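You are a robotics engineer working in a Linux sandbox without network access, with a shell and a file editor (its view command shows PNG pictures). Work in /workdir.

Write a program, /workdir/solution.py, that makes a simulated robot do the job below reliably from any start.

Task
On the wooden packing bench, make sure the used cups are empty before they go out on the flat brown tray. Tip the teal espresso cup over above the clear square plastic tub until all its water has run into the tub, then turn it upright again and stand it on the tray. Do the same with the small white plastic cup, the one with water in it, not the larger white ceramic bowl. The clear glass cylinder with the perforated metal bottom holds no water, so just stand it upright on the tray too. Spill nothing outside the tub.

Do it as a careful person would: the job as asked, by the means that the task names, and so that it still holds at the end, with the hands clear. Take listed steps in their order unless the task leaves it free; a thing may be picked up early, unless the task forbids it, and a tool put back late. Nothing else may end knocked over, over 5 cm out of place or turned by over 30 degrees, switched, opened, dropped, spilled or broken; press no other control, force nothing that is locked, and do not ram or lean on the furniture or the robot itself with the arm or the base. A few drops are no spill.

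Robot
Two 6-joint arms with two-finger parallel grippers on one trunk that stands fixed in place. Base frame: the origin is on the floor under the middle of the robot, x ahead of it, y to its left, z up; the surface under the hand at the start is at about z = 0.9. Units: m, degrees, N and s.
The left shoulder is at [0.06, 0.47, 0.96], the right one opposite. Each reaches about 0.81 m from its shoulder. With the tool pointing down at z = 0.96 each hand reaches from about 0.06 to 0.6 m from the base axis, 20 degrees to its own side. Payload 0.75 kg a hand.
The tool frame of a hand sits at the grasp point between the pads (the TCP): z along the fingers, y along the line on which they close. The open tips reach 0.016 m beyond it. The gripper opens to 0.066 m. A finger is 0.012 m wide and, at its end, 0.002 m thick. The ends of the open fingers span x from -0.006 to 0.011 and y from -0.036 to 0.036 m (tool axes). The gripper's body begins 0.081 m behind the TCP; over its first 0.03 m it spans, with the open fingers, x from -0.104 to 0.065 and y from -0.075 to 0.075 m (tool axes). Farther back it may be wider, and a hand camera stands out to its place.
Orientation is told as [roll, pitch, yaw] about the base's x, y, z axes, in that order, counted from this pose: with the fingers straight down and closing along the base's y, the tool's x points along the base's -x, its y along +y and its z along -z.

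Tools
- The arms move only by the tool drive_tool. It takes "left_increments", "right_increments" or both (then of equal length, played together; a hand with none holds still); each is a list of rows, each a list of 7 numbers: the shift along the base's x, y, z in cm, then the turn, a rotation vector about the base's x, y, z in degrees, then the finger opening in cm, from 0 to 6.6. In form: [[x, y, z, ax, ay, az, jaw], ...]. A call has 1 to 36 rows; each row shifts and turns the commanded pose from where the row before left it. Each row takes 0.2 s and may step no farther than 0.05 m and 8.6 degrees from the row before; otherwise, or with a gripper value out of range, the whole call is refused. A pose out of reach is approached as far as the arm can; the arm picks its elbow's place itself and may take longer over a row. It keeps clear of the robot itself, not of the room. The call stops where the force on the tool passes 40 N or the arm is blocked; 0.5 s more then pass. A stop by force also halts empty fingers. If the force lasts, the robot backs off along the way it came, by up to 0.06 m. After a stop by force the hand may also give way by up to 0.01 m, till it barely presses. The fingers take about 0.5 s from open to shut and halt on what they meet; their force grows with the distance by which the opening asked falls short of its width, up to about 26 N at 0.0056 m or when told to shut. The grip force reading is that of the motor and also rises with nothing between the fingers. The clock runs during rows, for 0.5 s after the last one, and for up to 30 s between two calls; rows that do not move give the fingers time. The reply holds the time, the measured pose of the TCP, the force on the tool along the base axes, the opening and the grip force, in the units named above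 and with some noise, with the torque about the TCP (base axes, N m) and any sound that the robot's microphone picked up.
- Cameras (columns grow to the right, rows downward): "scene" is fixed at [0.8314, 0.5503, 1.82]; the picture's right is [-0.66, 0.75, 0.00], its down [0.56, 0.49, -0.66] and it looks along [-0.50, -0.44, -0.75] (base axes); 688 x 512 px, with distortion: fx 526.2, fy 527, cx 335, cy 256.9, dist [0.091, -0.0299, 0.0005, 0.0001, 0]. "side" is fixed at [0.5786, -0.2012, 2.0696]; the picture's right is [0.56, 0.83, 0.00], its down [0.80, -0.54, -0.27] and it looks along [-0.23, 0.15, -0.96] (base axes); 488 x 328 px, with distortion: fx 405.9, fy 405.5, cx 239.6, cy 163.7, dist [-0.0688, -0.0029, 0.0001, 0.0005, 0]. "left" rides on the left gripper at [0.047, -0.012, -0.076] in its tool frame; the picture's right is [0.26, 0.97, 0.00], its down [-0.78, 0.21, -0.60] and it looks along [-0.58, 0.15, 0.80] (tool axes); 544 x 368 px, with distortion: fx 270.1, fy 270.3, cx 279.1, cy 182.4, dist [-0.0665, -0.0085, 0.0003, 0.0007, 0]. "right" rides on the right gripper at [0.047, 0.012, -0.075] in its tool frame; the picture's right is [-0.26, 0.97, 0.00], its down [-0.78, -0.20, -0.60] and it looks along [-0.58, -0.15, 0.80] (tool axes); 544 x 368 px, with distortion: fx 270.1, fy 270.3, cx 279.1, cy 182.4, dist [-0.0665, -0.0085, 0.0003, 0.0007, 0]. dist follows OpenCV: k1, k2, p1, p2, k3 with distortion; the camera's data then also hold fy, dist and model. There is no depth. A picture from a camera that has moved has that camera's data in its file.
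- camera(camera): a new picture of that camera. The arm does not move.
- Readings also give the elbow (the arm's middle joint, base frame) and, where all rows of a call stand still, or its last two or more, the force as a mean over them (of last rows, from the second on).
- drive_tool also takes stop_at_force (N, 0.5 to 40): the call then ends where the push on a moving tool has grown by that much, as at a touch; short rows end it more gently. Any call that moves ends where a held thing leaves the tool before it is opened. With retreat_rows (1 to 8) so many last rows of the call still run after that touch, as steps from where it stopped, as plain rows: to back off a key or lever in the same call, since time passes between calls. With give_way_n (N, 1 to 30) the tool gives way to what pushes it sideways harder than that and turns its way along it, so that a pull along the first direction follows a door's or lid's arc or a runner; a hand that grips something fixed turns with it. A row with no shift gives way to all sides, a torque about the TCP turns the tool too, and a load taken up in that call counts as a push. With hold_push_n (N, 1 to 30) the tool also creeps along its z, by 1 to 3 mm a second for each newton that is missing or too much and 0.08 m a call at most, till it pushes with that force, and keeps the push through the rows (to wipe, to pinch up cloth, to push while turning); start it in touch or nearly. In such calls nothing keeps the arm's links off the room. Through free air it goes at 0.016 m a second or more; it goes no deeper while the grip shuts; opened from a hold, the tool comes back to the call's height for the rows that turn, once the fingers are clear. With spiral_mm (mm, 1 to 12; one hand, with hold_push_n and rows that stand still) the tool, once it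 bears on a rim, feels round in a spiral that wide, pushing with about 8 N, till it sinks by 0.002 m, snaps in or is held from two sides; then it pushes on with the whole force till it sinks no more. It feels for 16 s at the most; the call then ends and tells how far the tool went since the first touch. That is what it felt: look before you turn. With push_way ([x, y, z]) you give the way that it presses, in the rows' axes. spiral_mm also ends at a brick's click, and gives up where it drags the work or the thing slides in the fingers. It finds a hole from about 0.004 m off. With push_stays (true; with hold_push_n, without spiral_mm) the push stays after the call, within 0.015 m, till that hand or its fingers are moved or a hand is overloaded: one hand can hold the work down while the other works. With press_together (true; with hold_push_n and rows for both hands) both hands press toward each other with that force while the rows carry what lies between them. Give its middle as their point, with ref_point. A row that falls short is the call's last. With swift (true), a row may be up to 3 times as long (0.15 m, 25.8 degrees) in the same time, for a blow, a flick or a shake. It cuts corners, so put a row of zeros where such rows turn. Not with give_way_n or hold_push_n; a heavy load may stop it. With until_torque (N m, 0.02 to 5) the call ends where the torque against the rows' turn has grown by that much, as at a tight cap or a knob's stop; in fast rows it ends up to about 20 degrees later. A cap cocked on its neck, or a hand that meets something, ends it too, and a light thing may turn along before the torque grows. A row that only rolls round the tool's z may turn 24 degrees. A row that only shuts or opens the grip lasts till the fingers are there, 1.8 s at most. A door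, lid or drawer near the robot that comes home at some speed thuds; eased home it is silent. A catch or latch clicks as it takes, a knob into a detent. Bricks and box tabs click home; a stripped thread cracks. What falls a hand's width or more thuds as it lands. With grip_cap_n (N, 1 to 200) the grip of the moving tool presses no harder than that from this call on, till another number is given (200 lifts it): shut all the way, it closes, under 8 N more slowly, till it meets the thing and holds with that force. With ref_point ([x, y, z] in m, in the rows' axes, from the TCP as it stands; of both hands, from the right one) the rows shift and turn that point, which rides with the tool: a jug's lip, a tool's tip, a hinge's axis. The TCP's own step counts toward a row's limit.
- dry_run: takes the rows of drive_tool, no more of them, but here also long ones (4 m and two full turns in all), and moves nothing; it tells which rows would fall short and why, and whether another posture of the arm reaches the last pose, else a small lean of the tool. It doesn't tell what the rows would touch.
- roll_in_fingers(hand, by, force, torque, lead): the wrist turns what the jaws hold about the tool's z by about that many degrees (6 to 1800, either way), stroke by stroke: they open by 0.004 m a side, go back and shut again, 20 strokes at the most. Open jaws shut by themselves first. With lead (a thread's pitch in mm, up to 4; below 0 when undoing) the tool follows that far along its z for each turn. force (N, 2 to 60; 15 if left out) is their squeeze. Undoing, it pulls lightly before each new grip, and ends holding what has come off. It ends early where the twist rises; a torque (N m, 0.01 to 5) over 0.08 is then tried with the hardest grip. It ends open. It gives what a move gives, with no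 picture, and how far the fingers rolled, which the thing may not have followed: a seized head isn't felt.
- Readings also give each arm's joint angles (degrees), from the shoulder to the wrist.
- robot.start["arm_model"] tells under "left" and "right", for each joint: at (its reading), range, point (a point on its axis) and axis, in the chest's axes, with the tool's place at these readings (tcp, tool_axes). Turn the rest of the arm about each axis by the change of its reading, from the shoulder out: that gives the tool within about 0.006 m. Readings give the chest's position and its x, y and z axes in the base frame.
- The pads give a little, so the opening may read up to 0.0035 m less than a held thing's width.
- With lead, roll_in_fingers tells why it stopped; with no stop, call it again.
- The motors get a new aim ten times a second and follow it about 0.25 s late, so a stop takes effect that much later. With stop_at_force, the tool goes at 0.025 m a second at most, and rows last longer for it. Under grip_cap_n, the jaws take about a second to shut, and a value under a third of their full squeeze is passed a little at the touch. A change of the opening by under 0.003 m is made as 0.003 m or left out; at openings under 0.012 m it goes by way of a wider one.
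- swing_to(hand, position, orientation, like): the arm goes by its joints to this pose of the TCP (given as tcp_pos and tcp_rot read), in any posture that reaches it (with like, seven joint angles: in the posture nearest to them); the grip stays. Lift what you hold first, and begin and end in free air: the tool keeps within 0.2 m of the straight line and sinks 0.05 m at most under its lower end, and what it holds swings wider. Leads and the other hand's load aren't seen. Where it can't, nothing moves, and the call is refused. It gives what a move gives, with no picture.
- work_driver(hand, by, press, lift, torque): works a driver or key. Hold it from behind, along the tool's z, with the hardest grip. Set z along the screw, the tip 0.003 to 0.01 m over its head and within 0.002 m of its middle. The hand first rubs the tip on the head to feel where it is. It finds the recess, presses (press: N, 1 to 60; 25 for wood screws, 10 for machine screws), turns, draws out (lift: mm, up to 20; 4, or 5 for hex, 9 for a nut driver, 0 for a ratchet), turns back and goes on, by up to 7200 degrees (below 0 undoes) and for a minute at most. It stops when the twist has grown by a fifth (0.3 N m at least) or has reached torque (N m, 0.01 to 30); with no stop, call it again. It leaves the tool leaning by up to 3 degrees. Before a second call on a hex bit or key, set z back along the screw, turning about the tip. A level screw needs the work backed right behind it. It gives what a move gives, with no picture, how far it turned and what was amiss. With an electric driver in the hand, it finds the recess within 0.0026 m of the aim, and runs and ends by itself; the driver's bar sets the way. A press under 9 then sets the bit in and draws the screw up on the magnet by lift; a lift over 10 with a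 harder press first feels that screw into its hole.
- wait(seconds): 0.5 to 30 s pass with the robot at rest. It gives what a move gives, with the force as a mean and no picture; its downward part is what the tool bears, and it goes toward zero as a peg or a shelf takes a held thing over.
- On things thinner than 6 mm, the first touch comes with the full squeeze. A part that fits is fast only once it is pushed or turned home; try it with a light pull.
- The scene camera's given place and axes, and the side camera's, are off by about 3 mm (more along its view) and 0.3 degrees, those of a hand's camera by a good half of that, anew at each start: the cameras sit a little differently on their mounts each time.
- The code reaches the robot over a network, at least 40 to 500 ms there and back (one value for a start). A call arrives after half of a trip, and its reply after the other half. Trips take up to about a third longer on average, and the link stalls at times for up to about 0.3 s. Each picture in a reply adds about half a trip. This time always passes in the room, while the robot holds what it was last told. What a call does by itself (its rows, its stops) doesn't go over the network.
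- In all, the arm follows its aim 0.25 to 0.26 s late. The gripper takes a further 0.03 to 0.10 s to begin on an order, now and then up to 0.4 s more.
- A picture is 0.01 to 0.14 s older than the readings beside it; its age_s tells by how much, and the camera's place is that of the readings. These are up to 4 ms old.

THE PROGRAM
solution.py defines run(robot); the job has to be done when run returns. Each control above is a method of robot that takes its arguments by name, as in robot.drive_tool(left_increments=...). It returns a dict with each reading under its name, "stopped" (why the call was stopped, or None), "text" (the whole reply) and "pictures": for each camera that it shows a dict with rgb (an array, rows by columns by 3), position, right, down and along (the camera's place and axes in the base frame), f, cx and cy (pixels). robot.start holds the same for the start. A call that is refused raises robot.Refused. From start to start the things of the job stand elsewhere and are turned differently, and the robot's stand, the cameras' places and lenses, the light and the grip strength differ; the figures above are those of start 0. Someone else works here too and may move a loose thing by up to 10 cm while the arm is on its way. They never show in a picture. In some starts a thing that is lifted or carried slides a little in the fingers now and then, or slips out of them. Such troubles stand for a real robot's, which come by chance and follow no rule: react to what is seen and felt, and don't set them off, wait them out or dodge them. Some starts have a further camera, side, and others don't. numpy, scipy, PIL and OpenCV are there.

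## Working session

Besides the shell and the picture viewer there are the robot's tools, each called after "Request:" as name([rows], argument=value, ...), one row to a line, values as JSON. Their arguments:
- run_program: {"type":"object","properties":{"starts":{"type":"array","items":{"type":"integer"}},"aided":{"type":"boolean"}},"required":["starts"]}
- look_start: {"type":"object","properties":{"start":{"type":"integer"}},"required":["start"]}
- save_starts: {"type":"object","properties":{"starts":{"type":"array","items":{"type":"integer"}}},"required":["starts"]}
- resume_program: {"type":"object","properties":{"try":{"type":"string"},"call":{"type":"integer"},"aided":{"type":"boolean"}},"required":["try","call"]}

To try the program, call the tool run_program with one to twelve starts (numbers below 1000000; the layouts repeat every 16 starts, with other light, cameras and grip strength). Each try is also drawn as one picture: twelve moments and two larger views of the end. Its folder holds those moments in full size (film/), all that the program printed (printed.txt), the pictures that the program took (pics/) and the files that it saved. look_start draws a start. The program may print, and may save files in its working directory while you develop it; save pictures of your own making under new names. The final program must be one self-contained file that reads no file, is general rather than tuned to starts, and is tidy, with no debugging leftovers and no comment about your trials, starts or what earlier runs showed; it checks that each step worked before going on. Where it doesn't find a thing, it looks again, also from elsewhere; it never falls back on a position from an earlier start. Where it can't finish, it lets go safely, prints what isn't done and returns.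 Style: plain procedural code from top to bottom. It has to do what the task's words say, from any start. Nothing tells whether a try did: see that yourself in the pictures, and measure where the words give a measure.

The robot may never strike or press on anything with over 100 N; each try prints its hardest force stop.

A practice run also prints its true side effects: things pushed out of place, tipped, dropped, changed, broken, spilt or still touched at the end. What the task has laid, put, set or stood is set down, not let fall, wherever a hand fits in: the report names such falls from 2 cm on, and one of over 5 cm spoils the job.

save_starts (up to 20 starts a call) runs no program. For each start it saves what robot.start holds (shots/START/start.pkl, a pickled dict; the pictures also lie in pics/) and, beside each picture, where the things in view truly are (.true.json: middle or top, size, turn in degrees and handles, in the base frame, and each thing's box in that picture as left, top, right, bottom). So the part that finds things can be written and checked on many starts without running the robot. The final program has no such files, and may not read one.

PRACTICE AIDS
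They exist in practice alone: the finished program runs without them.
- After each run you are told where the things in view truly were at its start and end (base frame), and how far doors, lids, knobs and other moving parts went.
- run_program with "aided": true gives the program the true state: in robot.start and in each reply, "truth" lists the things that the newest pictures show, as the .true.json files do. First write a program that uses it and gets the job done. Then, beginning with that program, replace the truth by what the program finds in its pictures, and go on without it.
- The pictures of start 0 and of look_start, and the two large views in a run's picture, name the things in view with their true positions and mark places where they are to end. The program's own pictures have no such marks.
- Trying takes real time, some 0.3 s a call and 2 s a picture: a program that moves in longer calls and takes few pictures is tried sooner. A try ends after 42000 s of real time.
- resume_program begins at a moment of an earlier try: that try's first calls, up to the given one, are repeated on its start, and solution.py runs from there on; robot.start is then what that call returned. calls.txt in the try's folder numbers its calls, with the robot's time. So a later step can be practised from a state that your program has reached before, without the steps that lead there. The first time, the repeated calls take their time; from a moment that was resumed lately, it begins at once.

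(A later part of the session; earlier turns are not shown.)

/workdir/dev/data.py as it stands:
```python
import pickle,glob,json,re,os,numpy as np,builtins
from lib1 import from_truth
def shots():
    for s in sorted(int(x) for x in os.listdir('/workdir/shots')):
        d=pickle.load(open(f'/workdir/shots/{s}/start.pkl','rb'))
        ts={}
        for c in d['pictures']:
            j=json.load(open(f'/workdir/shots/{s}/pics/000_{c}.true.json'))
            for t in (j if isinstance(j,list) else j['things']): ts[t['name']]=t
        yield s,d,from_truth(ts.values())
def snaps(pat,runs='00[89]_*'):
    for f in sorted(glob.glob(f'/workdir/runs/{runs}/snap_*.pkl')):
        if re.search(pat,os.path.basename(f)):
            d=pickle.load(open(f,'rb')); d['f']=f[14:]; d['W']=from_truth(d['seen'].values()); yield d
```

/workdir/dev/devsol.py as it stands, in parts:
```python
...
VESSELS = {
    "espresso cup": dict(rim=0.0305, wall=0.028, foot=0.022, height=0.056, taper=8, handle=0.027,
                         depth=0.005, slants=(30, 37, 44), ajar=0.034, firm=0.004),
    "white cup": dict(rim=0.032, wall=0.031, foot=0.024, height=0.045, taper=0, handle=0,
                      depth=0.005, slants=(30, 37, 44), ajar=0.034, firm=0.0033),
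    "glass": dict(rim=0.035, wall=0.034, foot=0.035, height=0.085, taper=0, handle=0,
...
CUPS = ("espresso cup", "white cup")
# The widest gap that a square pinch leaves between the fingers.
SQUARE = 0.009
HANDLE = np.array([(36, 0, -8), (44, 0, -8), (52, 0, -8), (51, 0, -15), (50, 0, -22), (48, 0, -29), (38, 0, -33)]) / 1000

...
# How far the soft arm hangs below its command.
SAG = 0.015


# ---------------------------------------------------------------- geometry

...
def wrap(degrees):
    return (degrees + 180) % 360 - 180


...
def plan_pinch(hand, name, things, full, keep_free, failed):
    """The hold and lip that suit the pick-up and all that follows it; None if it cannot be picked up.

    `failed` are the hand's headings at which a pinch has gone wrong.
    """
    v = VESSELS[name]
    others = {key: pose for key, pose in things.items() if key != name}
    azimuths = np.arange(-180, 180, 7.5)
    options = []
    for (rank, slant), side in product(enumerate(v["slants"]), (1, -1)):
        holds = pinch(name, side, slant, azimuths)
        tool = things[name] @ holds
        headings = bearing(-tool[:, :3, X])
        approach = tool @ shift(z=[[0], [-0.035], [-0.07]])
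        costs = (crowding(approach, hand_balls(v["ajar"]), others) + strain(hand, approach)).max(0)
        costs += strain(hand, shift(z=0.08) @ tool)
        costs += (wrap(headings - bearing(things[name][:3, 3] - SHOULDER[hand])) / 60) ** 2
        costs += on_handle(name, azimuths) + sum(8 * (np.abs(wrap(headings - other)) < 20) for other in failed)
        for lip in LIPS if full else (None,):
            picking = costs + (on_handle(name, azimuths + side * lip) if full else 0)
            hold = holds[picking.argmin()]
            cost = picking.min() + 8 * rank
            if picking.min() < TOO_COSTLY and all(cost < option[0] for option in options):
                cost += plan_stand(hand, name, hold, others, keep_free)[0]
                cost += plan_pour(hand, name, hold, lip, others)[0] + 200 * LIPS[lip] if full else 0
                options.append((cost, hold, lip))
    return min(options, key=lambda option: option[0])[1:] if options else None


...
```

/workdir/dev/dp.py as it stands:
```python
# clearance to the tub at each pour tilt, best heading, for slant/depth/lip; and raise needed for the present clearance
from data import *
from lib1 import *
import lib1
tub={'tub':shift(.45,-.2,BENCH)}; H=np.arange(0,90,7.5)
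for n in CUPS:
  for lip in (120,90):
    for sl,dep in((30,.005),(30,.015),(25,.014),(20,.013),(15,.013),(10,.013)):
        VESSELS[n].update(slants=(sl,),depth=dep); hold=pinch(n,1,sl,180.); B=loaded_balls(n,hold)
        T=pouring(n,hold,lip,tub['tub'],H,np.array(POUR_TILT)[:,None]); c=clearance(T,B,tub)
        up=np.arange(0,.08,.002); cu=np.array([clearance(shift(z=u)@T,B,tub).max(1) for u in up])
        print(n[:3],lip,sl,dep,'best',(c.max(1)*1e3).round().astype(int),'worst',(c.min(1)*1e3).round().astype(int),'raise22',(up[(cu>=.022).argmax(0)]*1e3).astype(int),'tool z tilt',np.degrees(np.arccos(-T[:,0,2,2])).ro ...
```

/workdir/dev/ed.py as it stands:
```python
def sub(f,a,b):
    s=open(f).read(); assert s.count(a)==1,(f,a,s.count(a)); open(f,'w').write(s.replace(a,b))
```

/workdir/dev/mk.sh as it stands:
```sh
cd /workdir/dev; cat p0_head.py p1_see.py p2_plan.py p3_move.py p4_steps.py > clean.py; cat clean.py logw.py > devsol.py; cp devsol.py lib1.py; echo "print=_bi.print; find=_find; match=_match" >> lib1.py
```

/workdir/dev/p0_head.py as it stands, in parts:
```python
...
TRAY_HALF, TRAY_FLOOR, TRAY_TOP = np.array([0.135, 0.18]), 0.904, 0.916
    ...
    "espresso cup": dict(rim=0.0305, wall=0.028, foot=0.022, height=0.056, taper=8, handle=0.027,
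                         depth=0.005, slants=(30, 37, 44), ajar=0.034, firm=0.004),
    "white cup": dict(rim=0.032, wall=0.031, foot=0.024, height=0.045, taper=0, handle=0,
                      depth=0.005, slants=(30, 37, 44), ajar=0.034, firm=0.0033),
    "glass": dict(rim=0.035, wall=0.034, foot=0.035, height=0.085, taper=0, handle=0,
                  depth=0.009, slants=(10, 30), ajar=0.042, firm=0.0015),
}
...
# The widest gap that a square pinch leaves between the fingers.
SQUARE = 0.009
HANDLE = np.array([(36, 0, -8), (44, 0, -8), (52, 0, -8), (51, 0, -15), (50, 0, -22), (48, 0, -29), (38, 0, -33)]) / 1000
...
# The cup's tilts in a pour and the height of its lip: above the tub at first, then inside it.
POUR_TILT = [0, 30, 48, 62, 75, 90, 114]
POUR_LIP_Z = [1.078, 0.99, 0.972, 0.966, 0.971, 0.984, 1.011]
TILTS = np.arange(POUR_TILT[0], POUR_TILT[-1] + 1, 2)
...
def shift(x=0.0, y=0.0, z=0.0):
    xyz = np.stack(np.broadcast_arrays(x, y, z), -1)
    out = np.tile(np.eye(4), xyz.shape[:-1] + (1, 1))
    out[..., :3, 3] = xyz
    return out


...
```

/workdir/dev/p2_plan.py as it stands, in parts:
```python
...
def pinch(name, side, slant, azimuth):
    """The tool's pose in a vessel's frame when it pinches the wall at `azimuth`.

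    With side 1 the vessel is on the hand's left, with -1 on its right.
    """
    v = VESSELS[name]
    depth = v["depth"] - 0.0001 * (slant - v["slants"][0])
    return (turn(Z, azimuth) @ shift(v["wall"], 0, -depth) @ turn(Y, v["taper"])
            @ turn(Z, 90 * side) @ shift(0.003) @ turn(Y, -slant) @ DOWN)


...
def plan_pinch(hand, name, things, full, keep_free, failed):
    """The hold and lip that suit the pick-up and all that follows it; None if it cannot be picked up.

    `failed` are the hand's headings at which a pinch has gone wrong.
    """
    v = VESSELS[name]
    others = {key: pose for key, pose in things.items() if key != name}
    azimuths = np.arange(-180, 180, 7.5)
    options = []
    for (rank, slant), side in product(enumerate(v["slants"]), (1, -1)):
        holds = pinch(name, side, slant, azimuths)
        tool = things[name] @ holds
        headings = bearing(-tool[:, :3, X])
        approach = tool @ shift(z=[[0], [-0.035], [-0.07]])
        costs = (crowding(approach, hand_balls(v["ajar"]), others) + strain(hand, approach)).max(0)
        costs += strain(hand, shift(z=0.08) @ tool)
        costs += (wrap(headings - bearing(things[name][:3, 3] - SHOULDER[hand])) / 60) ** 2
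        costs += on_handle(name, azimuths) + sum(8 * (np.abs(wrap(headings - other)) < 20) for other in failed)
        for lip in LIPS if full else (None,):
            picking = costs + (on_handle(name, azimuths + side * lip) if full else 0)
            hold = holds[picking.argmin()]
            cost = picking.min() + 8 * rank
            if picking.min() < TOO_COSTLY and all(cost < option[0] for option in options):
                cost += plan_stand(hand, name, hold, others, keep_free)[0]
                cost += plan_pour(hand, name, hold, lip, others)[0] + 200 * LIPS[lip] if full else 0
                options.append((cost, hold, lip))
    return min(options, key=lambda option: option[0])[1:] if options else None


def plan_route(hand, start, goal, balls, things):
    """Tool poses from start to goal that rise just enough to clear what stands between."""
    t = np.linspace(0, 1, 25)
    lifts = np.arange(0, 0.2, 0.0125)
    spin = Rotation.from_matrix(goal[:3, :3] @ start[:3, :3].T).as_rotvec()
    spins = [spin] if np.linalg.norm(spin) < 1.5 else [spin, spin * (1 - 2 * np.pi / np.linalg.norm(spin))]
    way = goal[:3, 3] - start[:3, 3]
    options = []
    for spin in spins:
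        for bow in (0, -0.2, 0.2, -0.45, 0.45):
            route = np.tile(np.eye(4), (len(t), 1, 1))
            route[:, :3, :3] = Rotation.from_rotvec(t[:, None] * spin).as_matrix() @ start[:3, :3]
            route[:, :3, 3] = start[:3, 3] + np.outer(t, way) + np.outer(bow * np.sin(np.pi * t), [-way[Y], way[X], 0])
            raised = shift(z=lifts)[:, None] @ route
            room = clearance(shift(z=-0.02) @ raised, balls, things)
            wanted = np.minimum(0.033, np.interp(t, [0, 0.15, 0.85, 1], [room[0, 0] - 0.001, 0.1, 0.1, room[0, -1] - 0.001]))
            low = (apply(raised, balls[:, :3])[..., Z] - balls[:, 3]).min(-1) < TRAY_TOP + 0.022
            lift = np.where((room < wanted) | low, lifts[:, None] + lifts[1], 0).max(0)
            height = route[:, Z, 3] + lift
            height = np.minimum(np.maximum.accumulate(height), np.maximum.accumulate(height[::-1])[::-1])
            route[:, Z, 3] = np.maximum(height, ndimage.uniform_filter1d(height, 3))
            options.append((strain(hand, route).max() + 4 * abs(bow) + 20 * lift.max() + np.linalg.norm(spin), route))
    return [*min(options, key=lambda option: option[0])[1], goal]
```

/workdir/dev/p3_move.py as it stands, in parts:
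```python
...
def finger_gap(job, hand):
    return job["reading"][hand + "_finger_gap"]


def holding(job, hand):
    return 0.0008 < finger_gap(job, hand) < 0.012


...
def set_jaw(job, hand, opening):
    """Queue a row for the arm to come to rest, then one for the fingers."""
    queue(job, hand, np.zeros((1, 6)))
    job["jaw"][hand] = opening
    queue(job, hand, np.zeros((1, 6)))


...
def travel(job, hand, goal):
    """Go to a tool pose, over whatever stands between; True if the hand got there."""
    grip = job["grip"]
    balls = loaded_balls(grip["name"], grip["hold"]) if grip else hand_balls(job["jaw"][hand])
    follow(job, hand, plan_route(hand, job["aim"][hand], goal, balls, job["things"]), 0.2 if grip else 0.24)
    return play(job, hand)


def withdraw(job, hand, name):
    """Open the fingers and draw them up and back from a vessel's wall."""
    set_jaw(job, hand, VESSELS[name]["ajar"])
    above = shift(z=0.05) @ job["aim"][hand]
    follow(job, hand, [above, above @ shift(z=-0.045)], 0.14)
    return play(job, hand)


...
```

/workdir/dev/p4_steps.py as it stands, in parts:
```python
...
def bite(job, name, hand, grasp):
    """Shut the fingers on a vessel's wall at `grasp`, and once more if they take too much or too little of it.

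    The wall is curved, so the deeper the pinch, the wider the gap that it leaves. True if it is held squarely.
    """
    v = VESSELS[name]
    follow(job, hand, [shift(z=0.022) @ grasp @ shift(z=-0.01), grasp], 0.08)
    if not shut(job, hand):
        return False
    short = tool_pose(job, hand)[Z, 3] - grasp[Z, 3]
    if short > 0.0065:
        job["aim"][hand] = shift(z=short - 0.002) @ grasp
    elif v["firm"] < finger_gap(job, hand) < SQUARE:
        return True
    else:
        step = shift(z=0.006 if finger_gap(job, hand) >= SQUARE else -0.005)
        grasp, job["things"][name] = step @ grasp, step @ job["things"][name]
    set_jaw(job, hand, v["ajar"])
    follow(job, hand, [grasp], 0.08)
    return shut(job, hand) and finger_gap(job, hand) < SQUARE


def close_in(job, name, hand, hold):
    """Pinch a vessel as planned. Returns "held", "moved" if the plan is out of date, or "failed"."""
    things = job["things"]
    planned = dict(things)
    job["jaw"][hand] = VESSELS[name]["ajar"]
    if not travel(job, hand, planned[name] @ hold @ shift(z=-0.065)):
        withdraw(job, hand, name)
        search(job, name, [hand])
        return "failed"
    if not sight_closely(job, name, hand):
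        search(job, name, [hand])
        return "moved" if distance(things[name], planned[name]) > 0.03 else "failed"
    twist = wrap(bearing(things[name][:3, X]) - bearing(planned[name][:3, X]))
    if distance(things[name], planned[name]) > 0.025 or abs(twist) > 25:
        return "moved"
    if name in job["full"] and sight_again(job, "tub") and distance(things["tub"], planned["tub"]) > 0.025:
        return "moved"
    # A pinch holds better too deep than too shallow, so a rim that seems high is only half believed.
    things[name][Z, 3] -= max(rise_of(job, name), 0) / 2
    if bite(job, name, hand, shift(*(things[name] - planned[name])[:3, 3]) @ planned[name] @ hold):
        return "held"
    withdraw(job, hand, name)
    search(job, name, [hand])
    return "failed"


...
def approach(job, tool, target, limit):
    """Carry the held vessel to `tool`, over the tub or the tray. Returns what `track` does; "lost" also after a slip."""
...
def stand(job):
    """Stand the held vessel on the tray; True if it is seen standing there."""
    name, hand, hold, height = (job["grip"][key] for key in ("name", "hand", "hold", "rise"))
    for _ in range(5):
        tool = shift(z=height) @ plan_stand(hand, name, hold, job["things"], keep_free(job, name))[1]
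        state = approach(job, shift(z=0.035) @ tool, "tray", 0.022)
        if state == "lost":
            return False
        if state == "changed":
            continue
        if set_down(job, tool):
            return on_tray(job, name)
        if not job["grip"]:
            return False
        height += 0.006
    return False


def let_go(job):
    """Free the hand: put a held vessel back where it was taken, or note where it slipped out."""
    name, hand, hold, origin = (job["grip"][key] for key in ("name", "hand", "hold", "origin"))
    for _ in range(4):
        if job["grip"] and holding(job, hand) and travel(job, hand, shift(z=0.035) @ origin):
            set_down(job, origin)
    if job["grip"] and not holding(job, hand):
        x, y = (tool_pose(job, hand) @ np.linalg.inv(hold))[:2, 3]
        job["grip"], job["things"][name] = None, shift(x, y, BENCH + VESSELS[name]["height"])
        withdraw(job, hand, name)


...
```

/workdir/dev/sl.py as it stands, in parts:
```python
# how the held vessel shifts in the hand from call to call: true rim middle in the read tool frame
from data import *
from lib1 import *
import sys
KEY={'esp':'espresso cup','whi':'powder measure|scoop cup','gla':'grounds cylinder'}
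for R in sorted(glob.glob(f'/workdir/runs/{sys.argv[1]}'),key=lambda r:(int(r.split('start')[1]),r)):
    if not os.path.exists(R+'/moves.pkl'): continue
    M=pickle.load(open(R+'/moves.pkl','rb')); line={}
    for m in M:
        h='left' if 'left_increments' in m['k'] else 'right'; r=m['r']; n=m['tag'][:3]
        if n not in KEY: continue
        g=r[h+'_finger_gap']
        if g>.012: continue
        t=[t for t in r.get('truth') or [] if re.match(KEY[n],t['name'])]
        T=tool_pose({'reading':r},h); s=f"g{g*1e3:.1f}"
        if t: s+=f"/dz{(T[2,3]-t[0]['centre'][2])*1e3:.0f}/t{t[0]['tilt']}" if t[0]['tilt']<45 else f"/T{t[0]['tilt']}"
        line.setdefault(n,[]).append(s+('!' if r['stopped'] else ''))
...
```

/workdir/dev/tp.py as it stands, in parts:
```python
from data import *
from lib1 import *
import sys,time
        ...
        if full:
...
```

```bash
cd /workdir/dev; python3 dp.py; python3 sl.py '01[6-9]*'; python3 sl.py '02*'
```

```text
esp 120 30 0.005 best [50 29 26 27 27 29 29] worst [48 16 13 14 18 25 14] raise22 [0 0 0 0 0 0 0] tool z tilt [31 11 22 35 47 62 85]
esp 120 30 0.015 best [50 29 26 27 29 30 24] worst [48 16 13 14 18 22 12] raise22 [0 0 0 0 0 0 0] tool z tilt [31 11 22 35 47 62 85]
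esp 120 25 0.014 best [50 29 26 27 27 29 20] worst [48 16 13 14 18 19  6] raise22 [0 0 0 0 0 0 4] tool z tilt [26 10 25 38 51 65 89]
esp 120 20 0.013 best [50 29 26 26 24 26 17] worst [48 16 13 14 17 15  1] raise22 [ 0  0  0  0  0  0 12] tool z tilt [21 11 28 42 54 69 93]
esp 120 15 0.013 best [50 29 26 23 21 22 13] worst [48 16 13 14 14 12 -5] raise22 [ 0  0  0  0  2  0 22] tool z tilt [17 13 31 45 58 73 97]
esp 120 10 0.013 best [50 29 26 20 18 18 10] worst [48 16 13 12 10  9 -8] raise22 [ 0  0  0  4  6  6 30] tool z tilt [ 13  17  35  49  62  77 101]
esp 90 30 0.005 best [54 26 25 22 23 28 34] worst [52 24 18 14 17 25 33] raise22 [0 0 0 0 0 0 0] tool z tilt [31  4 18 31 44 59 83]
esp 90 30 0.015 best [54 26 23 22 23 30 38] worst [52 21 16 14 17 26 31] raise22 [0 0 0 2 0 0 0] tool z tilt [31  4 18 31 44 59 83]
esp 90 25 0.014 best [54 26 23 19 21 25 33] worst [52 21 15 12 15 23 25] raise22 [0 0 0 4 2 0 0] tool z tilt [26  6 23 36 49 64 88]
esp 90 20 0.013 best [54 26 23 17 17 21 28] worst [52 21 14  9 12 19 20] raise22 [0 0 0 8 6 2 0] tool z tilt [21 11 28 41 54 69 93]
esp 90 15 0.013 best [54 26 21 14 13 17 24] worst [52 21 13  7  9 14 13] raise22 [ 0  0  4 12 10  6  0] tool z tilt [17 15 33 46 59 74 98]
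esp 90 10 0.013 best [54 26 18 11  9 12 19] worst [52 21 11  4  5 10  5] raise22 [ 0  0  6 14 16 12 12] tool z tilt [ 13  20  38  51  64  79 103]
whi 120 30 0.005 best [61 34 32 33 32 32 22] worst [60 32 31 29 23 20  9] raise22 [0 0 0 0 0 0 0] tool z tilt [30 18 28 40 52 66 89]
whi 120 30 0.015 best [61 34 32 27 25 26 18] worst [60 32 31 24 18 16  9] raise22 [0 0 0 0 0 0 6] tool z tilt [30 18 28 40 52 66 89]
whi 120 25 0.014 best [61 34 32 24 23 23 13] worst [60 32 31 20 14 11  1] raise22 [ 0  0  0  0  0  0 14] tool z tilt [25 17 30 43 55 70 93]
whi 120 20 0.013 best [61 34 32 23 21 20  8] worst [60 32 31 16 10  6 -6] raise22 [ 0  0  0  0  2  4 24] tool z tilt [20 18 33 47 59 74 97]
whi 120 15 0.013 best [61 34 31 20 19 18  3] worst [ 60  32  30  12   5   2 -13] raise22 [ 0  0  0  4  6 10 36] tool z tilt [ 15  20  37  50  63  78 102]
whi 120 10 0.013 best [61 34 28 18 17 16 -1] worst [ 60  32  26   7   1  -2 -19] raise22 [ 0  0  0  8 10 18 44] tool z tilt [ 10  23  40  54  67  82 106]
whi 90 30 0.005 best [68 36 35 30 29 32 34] worst [67 34 28 23 24 28 25] raise22 [0 0 0 0 0 0 0] tool z tilt [30  3 18 32 45 60 84]
whi 90 30 0.015 best [68 36 34 30 30 35 35] worst [67 31 27 24 24 29 19] raise22 [0 0 0 0 0 0 0] tool z tilt [30  3 18 32 45 60 84]
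whi 90 25 0.014 best [68 36 33 28 27 30 29] worst [67 31 27 21 20 25 12] raise22 [0 0 0 0 0 0 0] tool z tilt [25  6 23 37 50 65 89]
whi 90 20 0.013 best [68 36 31 25 23 26 24] worst [67 32 25 18 16 21  6] raise22 [0 0 0 0 0 0 0] tool z tilt [20 10 28 42 55 70 94]
whi 90 15 0.013 best [68 36 29 21 20 22 17] worst [67 32 23 14 12 16  3] raise22 [ 0  0  0  2  4  2 76] tool z tilt [15 15 33 47 60 75 99]
whi 90 10 0.013 best [68 36 27 17 16 17 10] worst [67 31 20 10  8 12  0] raise22 [0 0 0 8 8 6 0] tool z tilt [ 10  20  38  52  65  80 104]
016:6 e g5.1/dz19/t6 g5.1/dz26/t4 g4.8/T111 g4.8/dz25/t2 | w g3.0/dz29/t0 g2.8/dz31/t2 g2.8/T115 g2.8/dz28/t4 | g g2.3/dz31/t2 g2.3/dz29/t1
016:7 e g5.5/dz28/t9 g5.5/dz34/t7 g5.5/T113 g5.3/dz28/t10 | w g5.3/dz18/t3 g5.1/dz14/t5 g4.8/T107 g4.6/dz20/t3 | g g4.4/dz28/t4 g4.4/dz29/t4
016:10 e g4.0/dz30/t7 g4.0/dz25/t4 g3.8/T109 g3.8/dz27/t5 | w g4.9/dz18/t3 g4.9/dz14/t4 g4.9/T110 g4.9/dz19/t3 | g g2.3/dz33/t2 g2.3/dz34/t2
016:12 e g6.2/dz27/t3 g0.0/dz72/t0! g5.5/dz28/t2 g5.5/dz24/t3 g5.5/T110 g4.7/dz24/t5 | w g6.6/dz15/t1 g5.9/dz15/t3 g5.9/T111 g5.9/dz14/t3 | g g0.0/dz31/t0 g2.7/dz26/t7 g2.7/dz28/t6
016:18 e g7.2/dz17/t4 g6.5/dz30/t1 g6.0/T111 g6.0/dz28/t5 | w g6.0/dz13/t7 g6.0/dz7/t7 g6.0/T108 g6.0/dz16/t6 | g g3.1/dz38/t1 g2.9/dz38/t2
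016:23 e g5.7/dz38/t5 g4.6/dz48/t4 g0.0/dz73/t0! | w g1.6/dz32/t0 g1.9/dz24/t0 g1.6/dz24/t6 g1.6/dz28/t6 g1.6/dz29/t7 g1.6/dz30/t7 | g g2.2/dz29/t2 g2.2/dz30/t1
017:23 e g7.3/dz30/t6 g6.2/dz38/t3 g5.9/T107 g5.9/dz31/t7 | w g6.2/dz17/t8 g5.7/dz16/t7 g3.0/T100 g3.0/dz23/t10 | g g2.7/dz27/t5 g2.7/dz26/t5
016:112 e g5.7/dz28/t6 g4.7/dz22/t11 g4.2/T102 g3.6/dz30/t11 | w g5.3/dz22/t2 g5.3/dz23/t3 g5.3/T112 g5.3/dz22/t3 | g g4.0/dz30/t3 g4.0/dz30/t2
016:113 e g4.5/dz35/t4 g4.5/dz37/t2 g4.5/T110 g3.5/dz37/t5 | g g2.5/dz30/t1 g2.5/dz29/t1
017:113 e g5.7/dz27/t5 g5.0/dz33/t5 g5.0/T108 g5.0/dz32/t4 | w g4.5/dz17/t4 g3.2/dz19/t5 g3.2/T107 g3.0/dz19/t5 | g g3.0/dz26/t4 g3.0/dz27/t4
016:124 e g6.2/dz27/t3 g5.6/dz24/t5 g5.6/T108 g5.6/dz23/t7 | w g4.2/dz18/t3 g3.6/dz20/t5 g3.4/T112 g2.8/dz20/t6 | g g4.5/dz28/t6 g4.5/dz29/t7
016:125 e g4.1/dz32/t1 g4.1/dz29/t4 g3.7/T110 g3.7/dz31/t2 g3.7/dz30/t2 | w g5.4/dz23/t0 g5.4/dz20/t2 g5.4/T112 g5.4/dz22/t1 | g g4.1/dz32/t4 g3.7/dz32/t3
016:126 e g5.3/dz22/t3 g4.7/dz22/t6 g4.7/T109 g4.7/dz25/t5 | w g5.7/dz20/t3 g4.2/dz17/t17 g4.2/T97 g4.0/dz19/t16 | g g2.5/dz26/t3 g2.5/dz27/t3
016:127 e g6.3/dz27/t4 g6.2/dz28/t3 g6.0/T110 g6.0/dz32/t2 | w g5.3/dz23/t0 g4.8/dz26/t4 g4.8/T114 g4.8/dz26/t6 | g g2.6/dz42/t0 g2.3/dz43/t3
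017:130 e g7.6/dz14/t5 g6.8/dz28/t1 g6.8/T114 g6.5/dz27/t3 | w g6.8/dz9/t3 g6.5/dz4/t4 g6.5/T111 g6.5/dz12/t2 | g g4.3/dz38/t1 g4.0/dz40/t4
017:131 e g4.5/dz24/t5 g4.4/dz24/t7 g4.3/T108 g4.2/dz27/t4 | w g4.4/dz20/t7 g4.0/dz20/t6 g4.0/T108 g4.0/dz22/t3 | g g3.5/dz29/t0 g3.4/dz30/t1
017:133 e g6.4/dz24/t3 g4.9/dz26/t11 g4.8/T104 g3.5/dz26/t14 | w g4.3/dz15/t5 g2.8/dz18/t6 g2.1/T105 g1.8/dz25/t14 | g g4.6/dz30/t0 g4.5/dz31/t4
017:135 e g7.3/dz31/t3 g0.0/T180! | w g3.5/dz28/t6 g5.5/dz20/t6 g5.1 g5.1 g5.1 | g g2.2 g2.2
017:136 e g6.1/dz27/t4 g6.1/dz22/t7 g6.1/T108 g6.1/dz24/t6 | w g3.6/dz21/t5 g2.5/dz20/t5 g2.5/T112 g2.5/dz25/t3 | g g3.0/dz38/t2 g3.0/dz39/t1
017:139 e g7.7/dz19/t3 g6.7/dz26/t3 g5.7/T103 g5.5/dz20/t15 | w g5.0/dz15/t1 g3.5/dz19/t4 g3.2/T109 g3.2/dz14/t8 | g g4.5/dz31/t1 g4.0/dz32/t0
017:141 e g6.3/dz26/t3 g5.9/dz24/t8 g5.7/T107 g5.6/dz27/t6 g5.6/dz28/t6 | w g6.0/dz17/t3 g6.0/dz13/t4 g6.0/T111 g5.8/dz16/t4 | g g2.2/dz35/t0 g0.0/dz72/t19! g0.0/dz35/t18
017:142 e g5.2/dz23/t5 g5.2/dz26/t5 g4.8/T110 g4.8/dz28/t4 | w g5.2/dz21/t3 g4.8/dz22/t2 g4.8/T113 g4.8/dz25/t3 | g g3.0/dz28/t2 g3.0/dz29/t2
017:143 e g7.1/dz18/t8 g5.3/dz19/t11 g5.2/T102 g5.2/dz23/t10 | w g5.8/dz19/t1 g3.8/dz24/t7 g3.8/T111 g2.9/dz23/t12 | g g2.6/dz37/t0 g2.3/dz38/t3
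017:144 e g6.2/dz20/t4 g6.2/dz26/t3 g6.2/T114 g6.2/dz25/t4 | w g5.9/dz19/t1 g5.9/dz21/t1 g5.9/T113 g5.9/dz22/t1 | g g4.3/dz30/t3 g4.1/dz31/t2
```

```bash
cd /workdir/dev; cat > /tmp/e.py <<'EOF'
from ed import sub
sub('p0_head.py',"depth=0.005, slants=(30, 37, 44), ajar=0.034, firm=0.004)","depth=0.014, slants=(22, 30, 37, 44), ajar=0.034, firm=0.0042)")
sub('p0_head.py',"depth=0.005, slants=(30, 37, 44), ajar=0.034, firm=0.0033)","depth=0.012, slants=(22, 30, 37, 44), ajar=0.034, firm=0.0033)")
sub('p0_head.py',"depth=0.009, slants=(10, 30), ajar=0.042, firm=0.0015)","depth=0.022, slants=(10, 25), ajar=0.042, firm=0.0015)")
sub('p0_head.py',"SQUARE = 0.009","SQUARE = 0.01")
sub('p0_head.py',"POUR_TILT = [0, 30, 48, 62, 75, 90, 114]","POUR_TILT = [0, 30, 48, 62, 75, 90, 112]")
sub('p0_head.py',"POUR_LIP_Z = [1.078, 0.99, 0.972, 0.966, 0.971, 0.984, 1.011]","POUR_LIP_Z = [1.084, 0.99, 0.972, 0.967, 0.973, 0.988, 1.02]")
sub('p2_plan.py','v["depth"] - 0.0001 * (slant','v["depth"] - 0.00015 * (slant')
sub('p2_plan.py','tool @ shift(z=[[0], [-0.035], [-0.07]])','tool @ shift(z=[[0], [-0.04], [-0.08]])')
sub('p2_plan.py','< TRAY_TOP + 0.022','< TRAY_TOP + 0.035')
sub('p3_move.py','finger_gap(job, hand) < 0.012','finger_gap(job, hand) < 0.013')
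EOF
python3 /tmp/e.py; sh mk.sh; python3 tp.py; sed -i 's/for sl,dep in(.*/for sl,dep in((22,.013),(30,.012),(44,.01)):/' dp.py; python3 dp.py
```

```text
0 esp sl31 r0.46 c34 pour90 5 r0.575 c24 stand 11 r0.566 c33 m39 | whi sl30 r0.32 c85 pour120 4 r0.575 c22 stand 6 r0.538 c35 m36 | gla sl10 r0.42 c333 stand 3 r0.403 c102 m51 0.3s
1 esp sl31 r0.41 c35 pour90 5 r0.554 c19 stand 5 r0.529 c37 m54 | whi sl30 r0.41 c38 pour120 3 r0.565 c22 stand 5 r0.459 c36 m36 | gla sl10 r0.46 c337 stand 4 r0.534 c129 m46 0.2s
2 esp sl31 r0.35 c89 pour120 2 r0.519 c26 stand 5 r0.514 c53 m54 | whi sl30 r0.41 c37 pour120 1 r0.530 c21 stand 4 r0.453 c36 m49 | gla sl10 r0.52 c271 stand 4 r0.518 c109 m51 0.2s
3 esp sl31 r0.33 c92 pour120 6 r0.587 c24 stand 8 r0.556 c62 m37 | whi sl30 r0.44 c76 pour120 2 r0.547 c22 stand 6 r0.489 c29 m36 | gla sl10 r0.43 c272 stand 4 r0.527 c34 m51 0.2s
4 esp sl31 r0.32 c120 pour90 3 r0.566 c27 stand 6 r0.535 c119 m49 | whi sl30 r0.44 c88 pour120 3 r0.566 c22 stand 5 r0.457 c39 m39 | gla sl10 r0.51 c207 stand 5 r0.534 c34 m37 0.2s
5 esp sl31 r0.31 c81 pour120 4 r0.567 c26 stand 5 r0.524 c100 m62 | whi sl30 r0.39 c36 pour120 1 r0.524 c22 stand 5 r0.507 c36 m53 | gla sl10 r0.41 c283 stand 4 r0.531 c33 m51 0.2s
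6 esp sl31 r0.27 c81 pour120 2 r0.530 c25 stand 4 r0.482 c48 m54 | whi sl30 r0.32 c37 pour120 1 r0.506 c22 stand 4 r0.440 c34 m49 | gla sl10 r0.35 c353 stand 4 r0.490 c112 m51 0.1s
7 esp sl45 r0.24 c128 pour90 6 r0.570 c23 stand 26 r0.580 c23 m54 | whi sl37 r0.39 c56 pour120 3 r0.568 c30 stand 11 r0.565 c25 m24 | gla sl10 r0.41 c223 stand 3 r0.417 c113 m51 0.3s
8 esp sl31 r0.29 c33 pour120 3 r0.533 c25 stand 5 r0.524 c35 m54 | whi sl30 r0.27 c34 pour120 1 r0.518 c22 stand 4 r0.467 c36 m49 | gla sl10 r0.37 c358 stand 3 r0.458 c123 m51 0.1s
9 esp sl31 r0.31 c40 pour120 2 r0.536 c27 stand 7 r0.550 c57 m39 | whi sl30 r0.44 c42 pour120 1 r0.516 c22 stand 5 r0.528 c38 m49 | gla sl10 r0.49 c316 stand 4 r0.520 c90 m51 0.2s
10 esp sl31 r0.42 c37 pour120 1 r0.496 c26 stand 5 r0.518 c40 m62 | whi sl30 r0.36 c41 pour120 1 r0.501 c22 stand 4 r0.413 c32 m49 | gla sl10 r0.50 c280 stand 4 r0.515 c121 m51 0.2s
11 esp sl31 r0.44 c41 pour90 5 r0.568 c22 stand 13 r0.577 c30 m54 | whi sl30 r0.34 c44 pour120 4 r0.570 c22 stand 6 r0.525 c30 m36 | gla sl10 r0.35 c300 stand 3 r0.403 c116 m51 0.3s
12 esp sl31 r0.28 c128 pour120 2 r0.531 c26 stand 5 r0.516 c34 m54 | whi sl30 r0.33 c41 pour120 1 r0.518 c22 stand 4 r0.466 c35 m49 | gla sl10 r0.38 c265 stand 3 r0.458 c109 m51 0.1s
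13 esp sl31 r0.31 c91 pour120 4 r0.537 c22 stand 5 r0.523 c65 m75 | whi sl30 r0.43 c50 pour120 1 r0.525 c22 stand 5 r0.423 c33 m36 | gla sl10 r0.49 c164 stand 6 r0.546 c40 m35 0.2s
14 esp sl31 r0.33 c55 pour120 3 r0.528 c25 stand 5 r0.514 c64 m54 | whi sl30 r0.38 c37 pour120 1 r0.493 c22 stand 4 r0.453 c35 m49 | gla sl10 r0.45 c268 stand 4 r0.518 c109 m51 0.2s
15 esp sl38 r0.33 c62 pour120 2 r0.543 c26 stand 10 r0.570 c58 m39 | whi sl30 r0.40 c31 pour120 2 r0.547 c22 stand 7 r0.546 c31 m36 | gla sl10 r0.38 c257 stand 3 r0.404 c127 m51 0.3s
esp 120 22 0.013 best [50 29 26 27 25 28 18] worst [48 16 13 14 18 17  3] raise22 [0 0 0 0 0 0 8] tool z tilt [23 10 26 40 53 68 92]
esp 120 30 0.012 best [50 29 26 27 28 30 26] worst [48 16 13 14 18 24 12] raise22 [0 0 0 0 0 0 0] tool z tilt [31 11 22 35 47 62 85]
esp 120 44 0.01 best [50 29 26 27 30 33 39] worst [48 16 13 14 18 25 29] raise22 [0 0 0 0 0 0 0] tool z tilt [45 22 20 28 38 52 74]
esp 90 22 0.013 best [54 26 23 19 18 23 30] worst [52 21 15 10 13 20 22] raise22 [0 0 0 8 4 0 0] tool z tilt [23  9 26 39 52 67 91]
esp 90 30 0.012 best [54 26 23 23 23 29 37] worst [52 22 16 14 17 26 32] raise22 [0 0 0 0 0 0 0] tool z tilt [31  4 18 31 44 59 83]
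esp 90 44 0.01 best [54 26 23 24 25 34 49] worst [52 22 18 16 20 27 47] raise22 [0 0 0 0 0 0 0] tool z tilt [45 15  4 18 30 45 69]
whi 120 22 0.013 best [61 34 32 24 22 22 10] worst [60 32 31 18 12  8 -3] raise22 [ 0  0  0  0  0  2 18] tool z tilt [22 17 32 45 58 72 96]
whi 120 30 0.012 best [61 34 32 29 27 28 19] worst [60 32 31 25 19 17  8] raise22 [0 0 0 0 0 0 4] tool z tilt [30 18 28 40 52 66 89]
whi 120 44 0.01 best [61 34 32 33 34 37 36] worst [60 32 31 30 31 31 27] raise22 [0 0 0 0 0 0 0] tool z tilt [44 25 26 33 43 56 77]
whi 90 22 0.013 best [68 36 32 25 25 27 26] worst [67 32 26 19 18 22  8] raise22 [0 0 0 0 0 0 0] tool z tilt [22  8 26 40 53 68 92]
whi 90 30 0.012 best [68 36 35 29 30 34 37] worst [67 32 28 24 24 29 20] raise22 [0 0 0 0 0 0 0] tool z tilt [30  3 18 32 45 60 84]
whi 90 44 0.01 best [68 36 35 34 35 41 49] worst [67 33 29 28 30 38 37] raise22 [0 0 0 0 0 0 0] tool z tilt [44 14  6 19 31 46 70]Traceback (most recent call last):
  File "/tmp/e.py", line 1, in <module>
    from ed import sub
ModuleNotFoundError: No module named 'ed'
```

```bash
cd /workdir/dev; PYTHONPATH=. python3 /tmp/e.py && sh mk.sh && python3 tp.py && python3 dp.py
```

```text
0 esp sl31 r0.46 c31 pour90 4 r0.572 c26 stand 11 r0.563 c28 m39 | whi sl22 r0.35 c87 pour120 8 r0.593 c19 stand 7 r0.550 c31 m36 | gla sl10 r0.41 c340 stand 3 r0.395 c112 m51 0.3s
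1 esp sl23 r0.42 c37 pour90 7 r0.556 c16 stand 6 r0.541 c47 m54 | whi sl22 r0.44 c34 pour120 6 r0.581 c19 stand 5 r0.494 c31 m36 | gla sl10 r0.45 c319 stand 4 r0.529 c114 m46 0.2s
2 esp sl23 r0.36 c86 pour120 3 r0.529 c24 stand 5 r0.523 c51 m54 | whi sl22 r0.41 c38 pour120 4 r0.536 c19 stand 4 r0.472 c35 m49 | gla sl10 r0.51 c259 stand 4 r0.512 c106 m51 0.2s
3 esp sl23 r0.35 c95 pour120 7 r0.562 c20 stand 12 r0.572 c47 m49 | whi sl22 r0.47 c75 pour120 5 r0.562 c19 stand 8 r0.516 c22 m39 | gla sl10 r0.42 c280 stand 4 r0.514 c38 m51 0.2s
4 esp sl23 r0.35 c121 pour90 4 r0.564 c24 stand 6 r0.544 c117 m49 | whi sl22 r0.47 c89 pour120 7 r0.581 c19 stand 5 r0.497 c36 m39 | gla sl10 r0.51 c213 stand 5 r0.531 c33 m51 0.2s
5 esp sl23 r0.31 c85 pour120 5 r0.532 c21 stand 5 r0.529 c45 m98 | whi sl22 r0.42 c35 pour120 3 r0.532 c19 stand 5 r0.461 c29 m36 | gla sl10 r0.40 c264 stand 4 r0.512 c70 m51 0.2s
6 esp sl23 r0.27 c82 pour120 3 r0.533 c23 stand 4 r0.505 c53 m54 | whi sl22 r0.35 c42 pour120 3 r0.518 c19 stand 4 r0.441 c32 m49 | gla sl10 r0.34 c363 stand 4 r0.483 c123 m51 0.1s
7 esp sl45 r0.25 c130 pour90 5 r0.567 c23 stand 25 r0.577 c23 m54 | whi sl37 r0.38 c56 pour120 3 r0.566 c31 stand 12 r0.563 c24 m24 | gla sl10 r0.40 c219 stand 3 r0.409 c109 m51 0.4s
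8 esp sl23 r0.31 c34 pour120 4 r0.537 c23 stand 5 r0.536 c33 m69 | whi sl22 r0.29 c36 pour120 3 r0.521 c19 stand 4 r0.515 c36 m49 | gla sl10 r0.36 c312 stand 3 r0.451 c78 m51 0.2s
9 esp sl23 r0.33 c40 pour120 2 r0.540 c26 stand 10 r0.562 c51 m39 | whi sl22 r0.47 c32 pour120 3 r0.524 c19 stand 5 r0.530 c32 m36 | gla sl10 r0.49 c327 stand 4 r0.514 c100 m51 0.3s
10 esp sl23 r0.28 c58 pour120 3 r0.533 c23 stand 4 r0.514 c60 m54 | whi sl22 r0.39 c46 pour120 3 r0.509 c19 stand 4 r0.454 c34 m49 | gla sl10 r0.50 c246 stand 4 r0.509 c110 m51 0.2s
11 esp sl31 r0.44 c35 pour90 4 r0.565 c23 stand 12 r0.574 c29 m54 | whi sl22 r0.38 c53 pour120 7 r0.585 c19 stand 7 r0.537 c29 m36 | gla sl10 r0.34 c305 stand 3 r0.395 c126 m51 0.3s
12 esp sl23 r0.29 c126 pour120 4 r0.537 c23 stand 5 r0.539 c39 m54 | whi sl22 r0.36 c33 pour120 3 r0.521 c19 stand 4 r0.473 c33 m49 | gla sl10 r0.37 c273 stand 3 r0.451 c120 m51 0.2s
13 esp sl23 r0.34 c86 pour120 4 r0.532 c22 stand 5 r0.530 c73 m49 | whi sl22 r0.46 c52 pour120 3 r0.524 c19 stand 5 r0.529 c30 m53 | gla sl10 r0.49 c155 stand 6 r0.540 c38 m35 0.2s
14 esp sl23 r0.33 c49 pour120 3 r0.532 c23 stand 5 r0.523 c54 m54 | whi sl22 r0.41 c35 pour120 3 r0.516 c19 stand 4 r0.468 c33 m49 | gla sl10 r0.44 c276 stand 4 r0.512 c120 m51 0.2s
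15 esp sl38 r0.33 c58 pour120 2 r0.540 c26 stand 10 r0.568 c60 m39 | whi sl22 r0.43 c32 pour120 5 r0.565 c19 stand 10 r0.570 c33 m36 | gla sl10 r0.37 c251 stand 3 r0.396 c123 m51 0.3s
esp 120 22 0.013 best [54 29 26 27 27 31 26] worst [52 16 13 14 18 20 13] raise22 [0 0 0 0 0 0 0] tool z tilt [23 10 26 40 53 68 90]
esp 120 30 0.012 best [54 29 26 27 30 33 34] worst [52 16 13 14 18 26 23] raise22 [0 0 0 0 0 0 0] tool z tilt [31 11 22 35 47 62 83]
esp 120 44 0.01 best [54 29 26 27 30 33 47] worst [52 16 13 14 18 26 40] raise22 [0 0 0 0 0 0 0] tool z tilt [45 22 20 28 38 52 72]
esp 90 22 0.013 best [59 26 23 19 20 26 40] worst [56 21 15 11 15 24 28] raise22 [0 0 0 6 2 0 0] tool z tilt [23  9 26 39 52 67 89]
esp 90 30 0.012 best [59 26 23 24 25 33 47] worst [56 22 16 14 19 29 38] raise22 [0 0 0 0 0 0 0] tool z tilt [31  4 18 31 44 59 81]
esp 90 44 0.01 best [59 26 23 24 26 36 58] worst [56 22 18 17 21 29 55] raise22 [0 0 0 0 0 0 0] tool z tilt [45 15  4 18 30 45 67]
whi 120 22 0.013 best [65 34 32 25 24 24 19] worst [64 32 31 19 13 12  8] raise22 [0 0 0 0 0 0 6] tool z tilt [22 17 32 45 58 72 94]
whi 120 30 0.012 best [65 34 32 30 29 31 29] worst [64 32 31 26 21 21 20] raise22 [0 0 0 0 0 0 0] tool z tilt [30 18 28 40 52 66 87]
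whi 120 44 0.01 best [65 34 32 33 35 40 46] worst [64 32 31 30 33 35 39] raise22 [0 0 0 0 0 0 0] tool z tilt [44 25 26 33 43 56 75]
whi 90 22 0.013 best [73 36 32 26 26 31 32] worst [72 32 26 20 20 26 15] raise22 [0 0 0 0 0 0 0] tool z tilt [22  8 26 40 53 68 90]
whi 90 30 0.012 best [73 36 35 30 32 37 42] worst [72 32 28 24 26 33 24] raise22 [0 0 0 0 0 0 0] tool z tilt [30  3 18 32 45 60 82]
whi 90 44 0.01 best [73 36 35 35 37 44 59] worst [72 33 29 28 32 41 43] raise22 [0 0 0 0 0 0 0] tool z tilt [44 14  6 19 31 46 68]
```

```bash
cd /workdir/dev; cat > /tmp/e.py <<'EOF'
from ed import sub
sub('p2_plan.py','for (rank, slant), side in product(enumerate(v["slants"]), (1, -1)):','for slant, side in product(v["slants"], (1, -1)):')
sub('p2_plan.py','cost = picking.min() + 8 * rank','cost = picking.min() + ((slant - v["slants"][0]) / 4.5) ** 2')
sub('p2_plan.py','np.abs(wrap(headings - other)) < 20)','np.abs(wrap(headings - other)) < 35)')
sub('p0_head.py','''# The widest gap that a square pinch leaves between the fingers.
SQUARE = 0.01
''','''# The widest gap between fingers that have shut on nothing, and between fingers that pinch a wall squarely.
EMPTY, SQUARE = 0.0008, 0.01
''')
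sub('p3_move.py','return 0.0008 < finger_gap(job, hand) < 0.013','return EMPTY < finger_gap(job, hand) < 1.3 * SQUARE')
sub('p3_move.py','''    """Open the fingers and draw them up and back from a vessel's wall."""
    set_jaw(job, hand, VESSELS[name]["ajar"])
    above = shift(z=0.05) @ job["aim"][hand]
''','''    """Draw the fingers up and back from a vessel. They open first, unless they have shut on nothing."""
    if finger_gap(job, hand) > EMPTY:
        set_jaw(job, hand, VESSELS[name]["ajar"])
    above = shift(z=VESSELS[name]["depth"] + 0.045) @ job["aim"][hand]
''')
sub('p4_steps.py','[shift(z=0.022) @ grasp @ shift(z=-0.01), grasp], 0.08)','[shift(z=v["depth"] + 0.017) @ grasp @ shift(z=-0.01), grasp], 0.08)')
sub('p4_steps.py','planned[name] @ hold @ shift(z=-0.065)):','planned[name] @ hold @ shift(z=hold[Z, 3] - 0.06)):')
sub('p4_steps.py','approach(job, shift(z=0.035) @ tool, "tray", 0.022)','approach(job, shift(z=HOVER) @ tool, "tray", 0.022)')
sub('p4_steps.py','travel(job, hand, shift(z=0.035) @ origin)','travel(job, hand, shift(z=HOVER) @ origin)')
sub('p0_head.py','''SAG = 0.015
''','''SAG = 0.015
# From how high a vessel is lowered onto its place.
HOVER = 0.045
''')
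EOF
PYTHONPATH=. python3 /tmp/e.py && sh mk.sh && python3 tp.py; cp devsol.py ../solution.py; python3 mock.py 0 1 7; python3 mock.py fuzz $(seq 0 30)
```

```text
0 esp sl31 r0.46 c31 pour90 4 r0.572 c26 stand 11 r0.563 c28 m39 | whi sl30 r0.32 c83 pour120 3 r0.573 c29 stand 6 r0.536 c35 m36 | gla sl10 r0.41 c329 stand 3 r0.395 c98 m51 0.4s
1 esp sl31 r0.41 c35 pour90 4 r0.553 c19 stand 5 r0.532 c45 m54 | whi sl30 r0.40 c35 pour120 3 r0.563 c29 stand 5 r0.457 c32 m36 | gla sl10 r0.45 c333 stand 4 r0.529 c128 m46 0.4s
2 esp sl23 r0.36 c86 pour120 3 r0.529 c24 stand 5 r0.523 c51 m54 | whi sl22 r0.41 c38 pour120 4 r0.536 c19 stand 4 r0.472 c35 m49 | gla sl10 r0.51 c259 stand 4 r0.512 c106 m51 0.3s
3 esp sl31 r0.32 c89 pour120 5 r0.582 c24 stand 8 r0.553 c59 m37 | whi sl22 r0.47 c75 pour120 5 r0.562 c19 stand 6 r0.514 c28 m36 | gla sl10 r0.42 c267 stand 4 r0.521 c34 m51 0.3s
4 esp sl23 r0.35 c121 pour90 4 r0.564 c24 stand 6 r0.544 c117 m49 | whi sl30 r0.44 c87 pour120 3 r0.564 c29 stand 5 r0.499 c33 m53 | gla sl10 r0.51 c213 stand 5 r0.531 c33 m51 0.3s
5 esp sl23 r0.31 c85 pour120 5 r0.532 c21 stand 5 r0.529 c45 m98 | whi sl22 r0.42 c35 pour120 3 r0.532 c19 stand 5 r0.461 c29 m36 | gla sl10 r0.40 c264 stand 4 r0.512 c70 m51 0.3s
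6 esp sl23 r0.27 c82 pour120 3 r0.533 c23 stand 4 r0.505 c53 m54 | whi sl22 r0.35 c42 pour120 3 r0.518 c19 stand 4 r0.441 c32 m49 | gla sl10 r0.34 c363 stand 4 r0.483 c123 m51 0.3s
7 esp sl45 r0.25 c130 pour90 5 r0.567 c23 stand 25 r0.577 c23 m54 | whi sl37 r0.38 c56 pour120 3 r0.566 c31 stand 12 r0.563 c24 m24 | gla sl10 r0.40 c219 stand 3 r0.409 c109 m51 0.4s
8 esp sl23 r0.31 c34 pour120 4 r0.537 c23 stand 5 r0.536 c33 m69 | whi sl22 r0.29 c36 pour120 3 r0.521 c19 stand 4 r0.515 c36 m49 | gla sl10 r0.36 c312 stand 3 r0.451 c78 m51 0.3s
9 esp sl31 r0.30 c36 pour120 1 r0.535 c28 stand 7 r0.548 c56 m39 | whi sl22 r0.47 c56 pour120 3 r0.533 c19 stand 5 r0.519 c36 m36 | gla sl10 r0.49 c341 stand 4 r0.514 c114 m51 0.3s
10 esp sl23 r0.28 c58 pour120 3 r0.533 c23 stand 4 r0.514 c60 m54 | whi sl22 r0.39 c46 pour120 3 r0.509 c19 stand 4 r0.454 c34 m49 | gla sl10 r0.50 c246 stand 4 r0.509 c110 m51 0.3s
11 esp sl31 r0.44 c35 pour90 4 r0.565 c23 stand 12 r0.574 c29 m54 | whi sl30 r0.34 c46 pour120 3 r0.566 c29 stand 6 r0.523 c30 m36 | gla sl10 r0.34 c295 stand 3 r0.395 c112 m51 0.4s
12 esp sl23 r0.29 c126 pour120 4 r0.537 c23 stand 5 r0.539 c39 m54 | whi sl22 r0.36 c33 pour120 3 r0.521 c19 stand 4 r0.473 c33 m49 | gla sl10 r0.37 c273 stand 3 r0.451 c120 m51 0.3s
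13 esp sl23 r0.34 c86 pour120 4 r0.532 c22 stand 5 r0.530 c73 m49 | whi sl22 r0.46 c52 pour120 3 r0.524 c19 stand 5 r0.529 c30 m53 | gla sl10 r0.49 c155 stand 6 r0.540 c38 m35 0.3s
14 esp sl23 r0.33 c49 pour120 3 r0.532 c23 stand 5 r0.523 c54 m54 | whi sl22 r0.41 c35 pour120 3 r0.516 c19 stand 4 r0.468 c33 m49 | gla sl10 r0.44 c276 stand 4 r0.512 c120 m51 0.3s
15 esp sl38 r0.33 c58 pour120 2 r0.540 c26 stand 10 r0.568 c60 m39 | whi sl30 r0.40 c33 pour120 1 r0.546 c29 stand 7 r0.544 c31 m36 | gla sl10 r0.37 c251 stand 3 r0.396 c123 m51 0.4s
0 robot s 78 calls 18 cpu 1.2 [('espresso cup', 15), ('white cup', 43)]  []
1 robot s 73 calls 18 cpu 1.1 [('espresso cup', 12), ('white cup', 38)]  []
7 robot s 77 calls 18 cpu 1.2 [('espresso cup', 14), ('white cup', 42)]  []
0 robot s 118 calls 32 cpu 2.2 [('espresso cup', 27), ('white cup', 71)]  []
1 robot s 104 calls 27 cpu 2.0 [('espresso cup', 41), ('white cup', 71)]  []
2 robot s 107 calls 30 cpu 1.5 [('espresso cup', 30), ('white cup', 67)]  []
3 robot s 99 calls 24 cpu 1.4 [('espresso cup', 16), ('white cup', 48)]  []
4 robot s 106 calls 32 cpu 1.3 [('espresso cup', 23), ('white cup', 55)]  []
5 robot s 98 calls 26 cpu 1.2 [('espresso cup', 26), ('white cup', 64)]  []
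6 robot s 108 calls 30 cpu 1.4 [('espresso cup', 35), ('white cup', 68)]  []
7 robot s 122 calls 31 cpu 2.0 [('espresso cup', 35), ('white cup', 66)]  []
8 robot s 138 calls 41 cpu 2.2 [('espresso cup', 61), ('white cup', 95)]  []
9 robot s 127 calls 37 cpu 2.0 [('espresso cup', 25), ('white cup', 85)]  []
10 robot s 91 calls 22 cpu 1.2 [('espresso cup', 23), ('white cup', 51)]  []
11 robot s 108 calls 27 cpu 1.7 [('espresso cup', 32), ('white cup', 66)]  []
12 robot s 121 calls 33 cpu 1.7 [('espresso cup', 36), ('white cup', 85)]  []
13 robot s 103 calls 26 cpu 1.3 [('espresso cup', 22), ('white cup', 56)]  []
14 robot s 197 calls 55 cpu 3.2 [('espresso cup', 99), ('white cup', 147)]  []
15 robot s 109 calls 29 cpu 2.2 [('espresso cup', 29), ('white cup', 75)]  []
  TIPPED OUTSIDE espresso cup
  TIPPED OUTSIDE espresso cup
16 robot s 136 calls 39 cpu 2.1 [('espresso cup', 59), ('white cup', 87)]  []
17 robot s 94 calls 26 cpu 1.4 [('espresso cup', 27), ('white cup', 59)]  []
18 robot s 100 calls 27 cpu 1.3 [('espresso cup', 26), ('white cup', 59)]  []
19 robot s 87 calls 20 cpu 1.3 [('espresso cup', 24), ('white cup', 52)]  []
20 robot s 106 calls 26 cpu 1.9 [('espresso cup', 20), ('white cup', 68)]  []
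21 robot s 91 calls 22 cpu 1.6 [('espresso cup', 20), ('white cup', 54)]  []
22 robot s 87 calls 23 cpu 1.0 [('espresso cup', 21), ('white cup', 49)]  []
23 robot s 120 calls 34 cpu 2.3 [('espresso cup', 21), ('white cup', 61)]  []
24 robot s 86 calls 23 cpu 1.2 [('espresso cup', 12), ('white cup', 39)]  []
25 robot s 110 calls 29 cpu 1.8 [('espresso cup', 27), ('white cup', 54)]  []
26 robot s 130 calls 38 cpu 1.7 [('espresso cup', 14), ('white cup', 59)]  []
27 robot s 101 calls 27 cpu 1.7 [('espresso cup', 31), ('white cup', 64)]  []
28 robot s 105 calls 29 cpu 1.4 [('espresso cup', 23), ('white cup', 70)]  []
29 robot s 85 calls 22 cpu 1.3 [('espresso cup', 22), ('white cup', 51)]  []
30 robot s 113 calls 28 cpu 1.8 [('espresso cup', 21), ('white cup', 62)]  []
```

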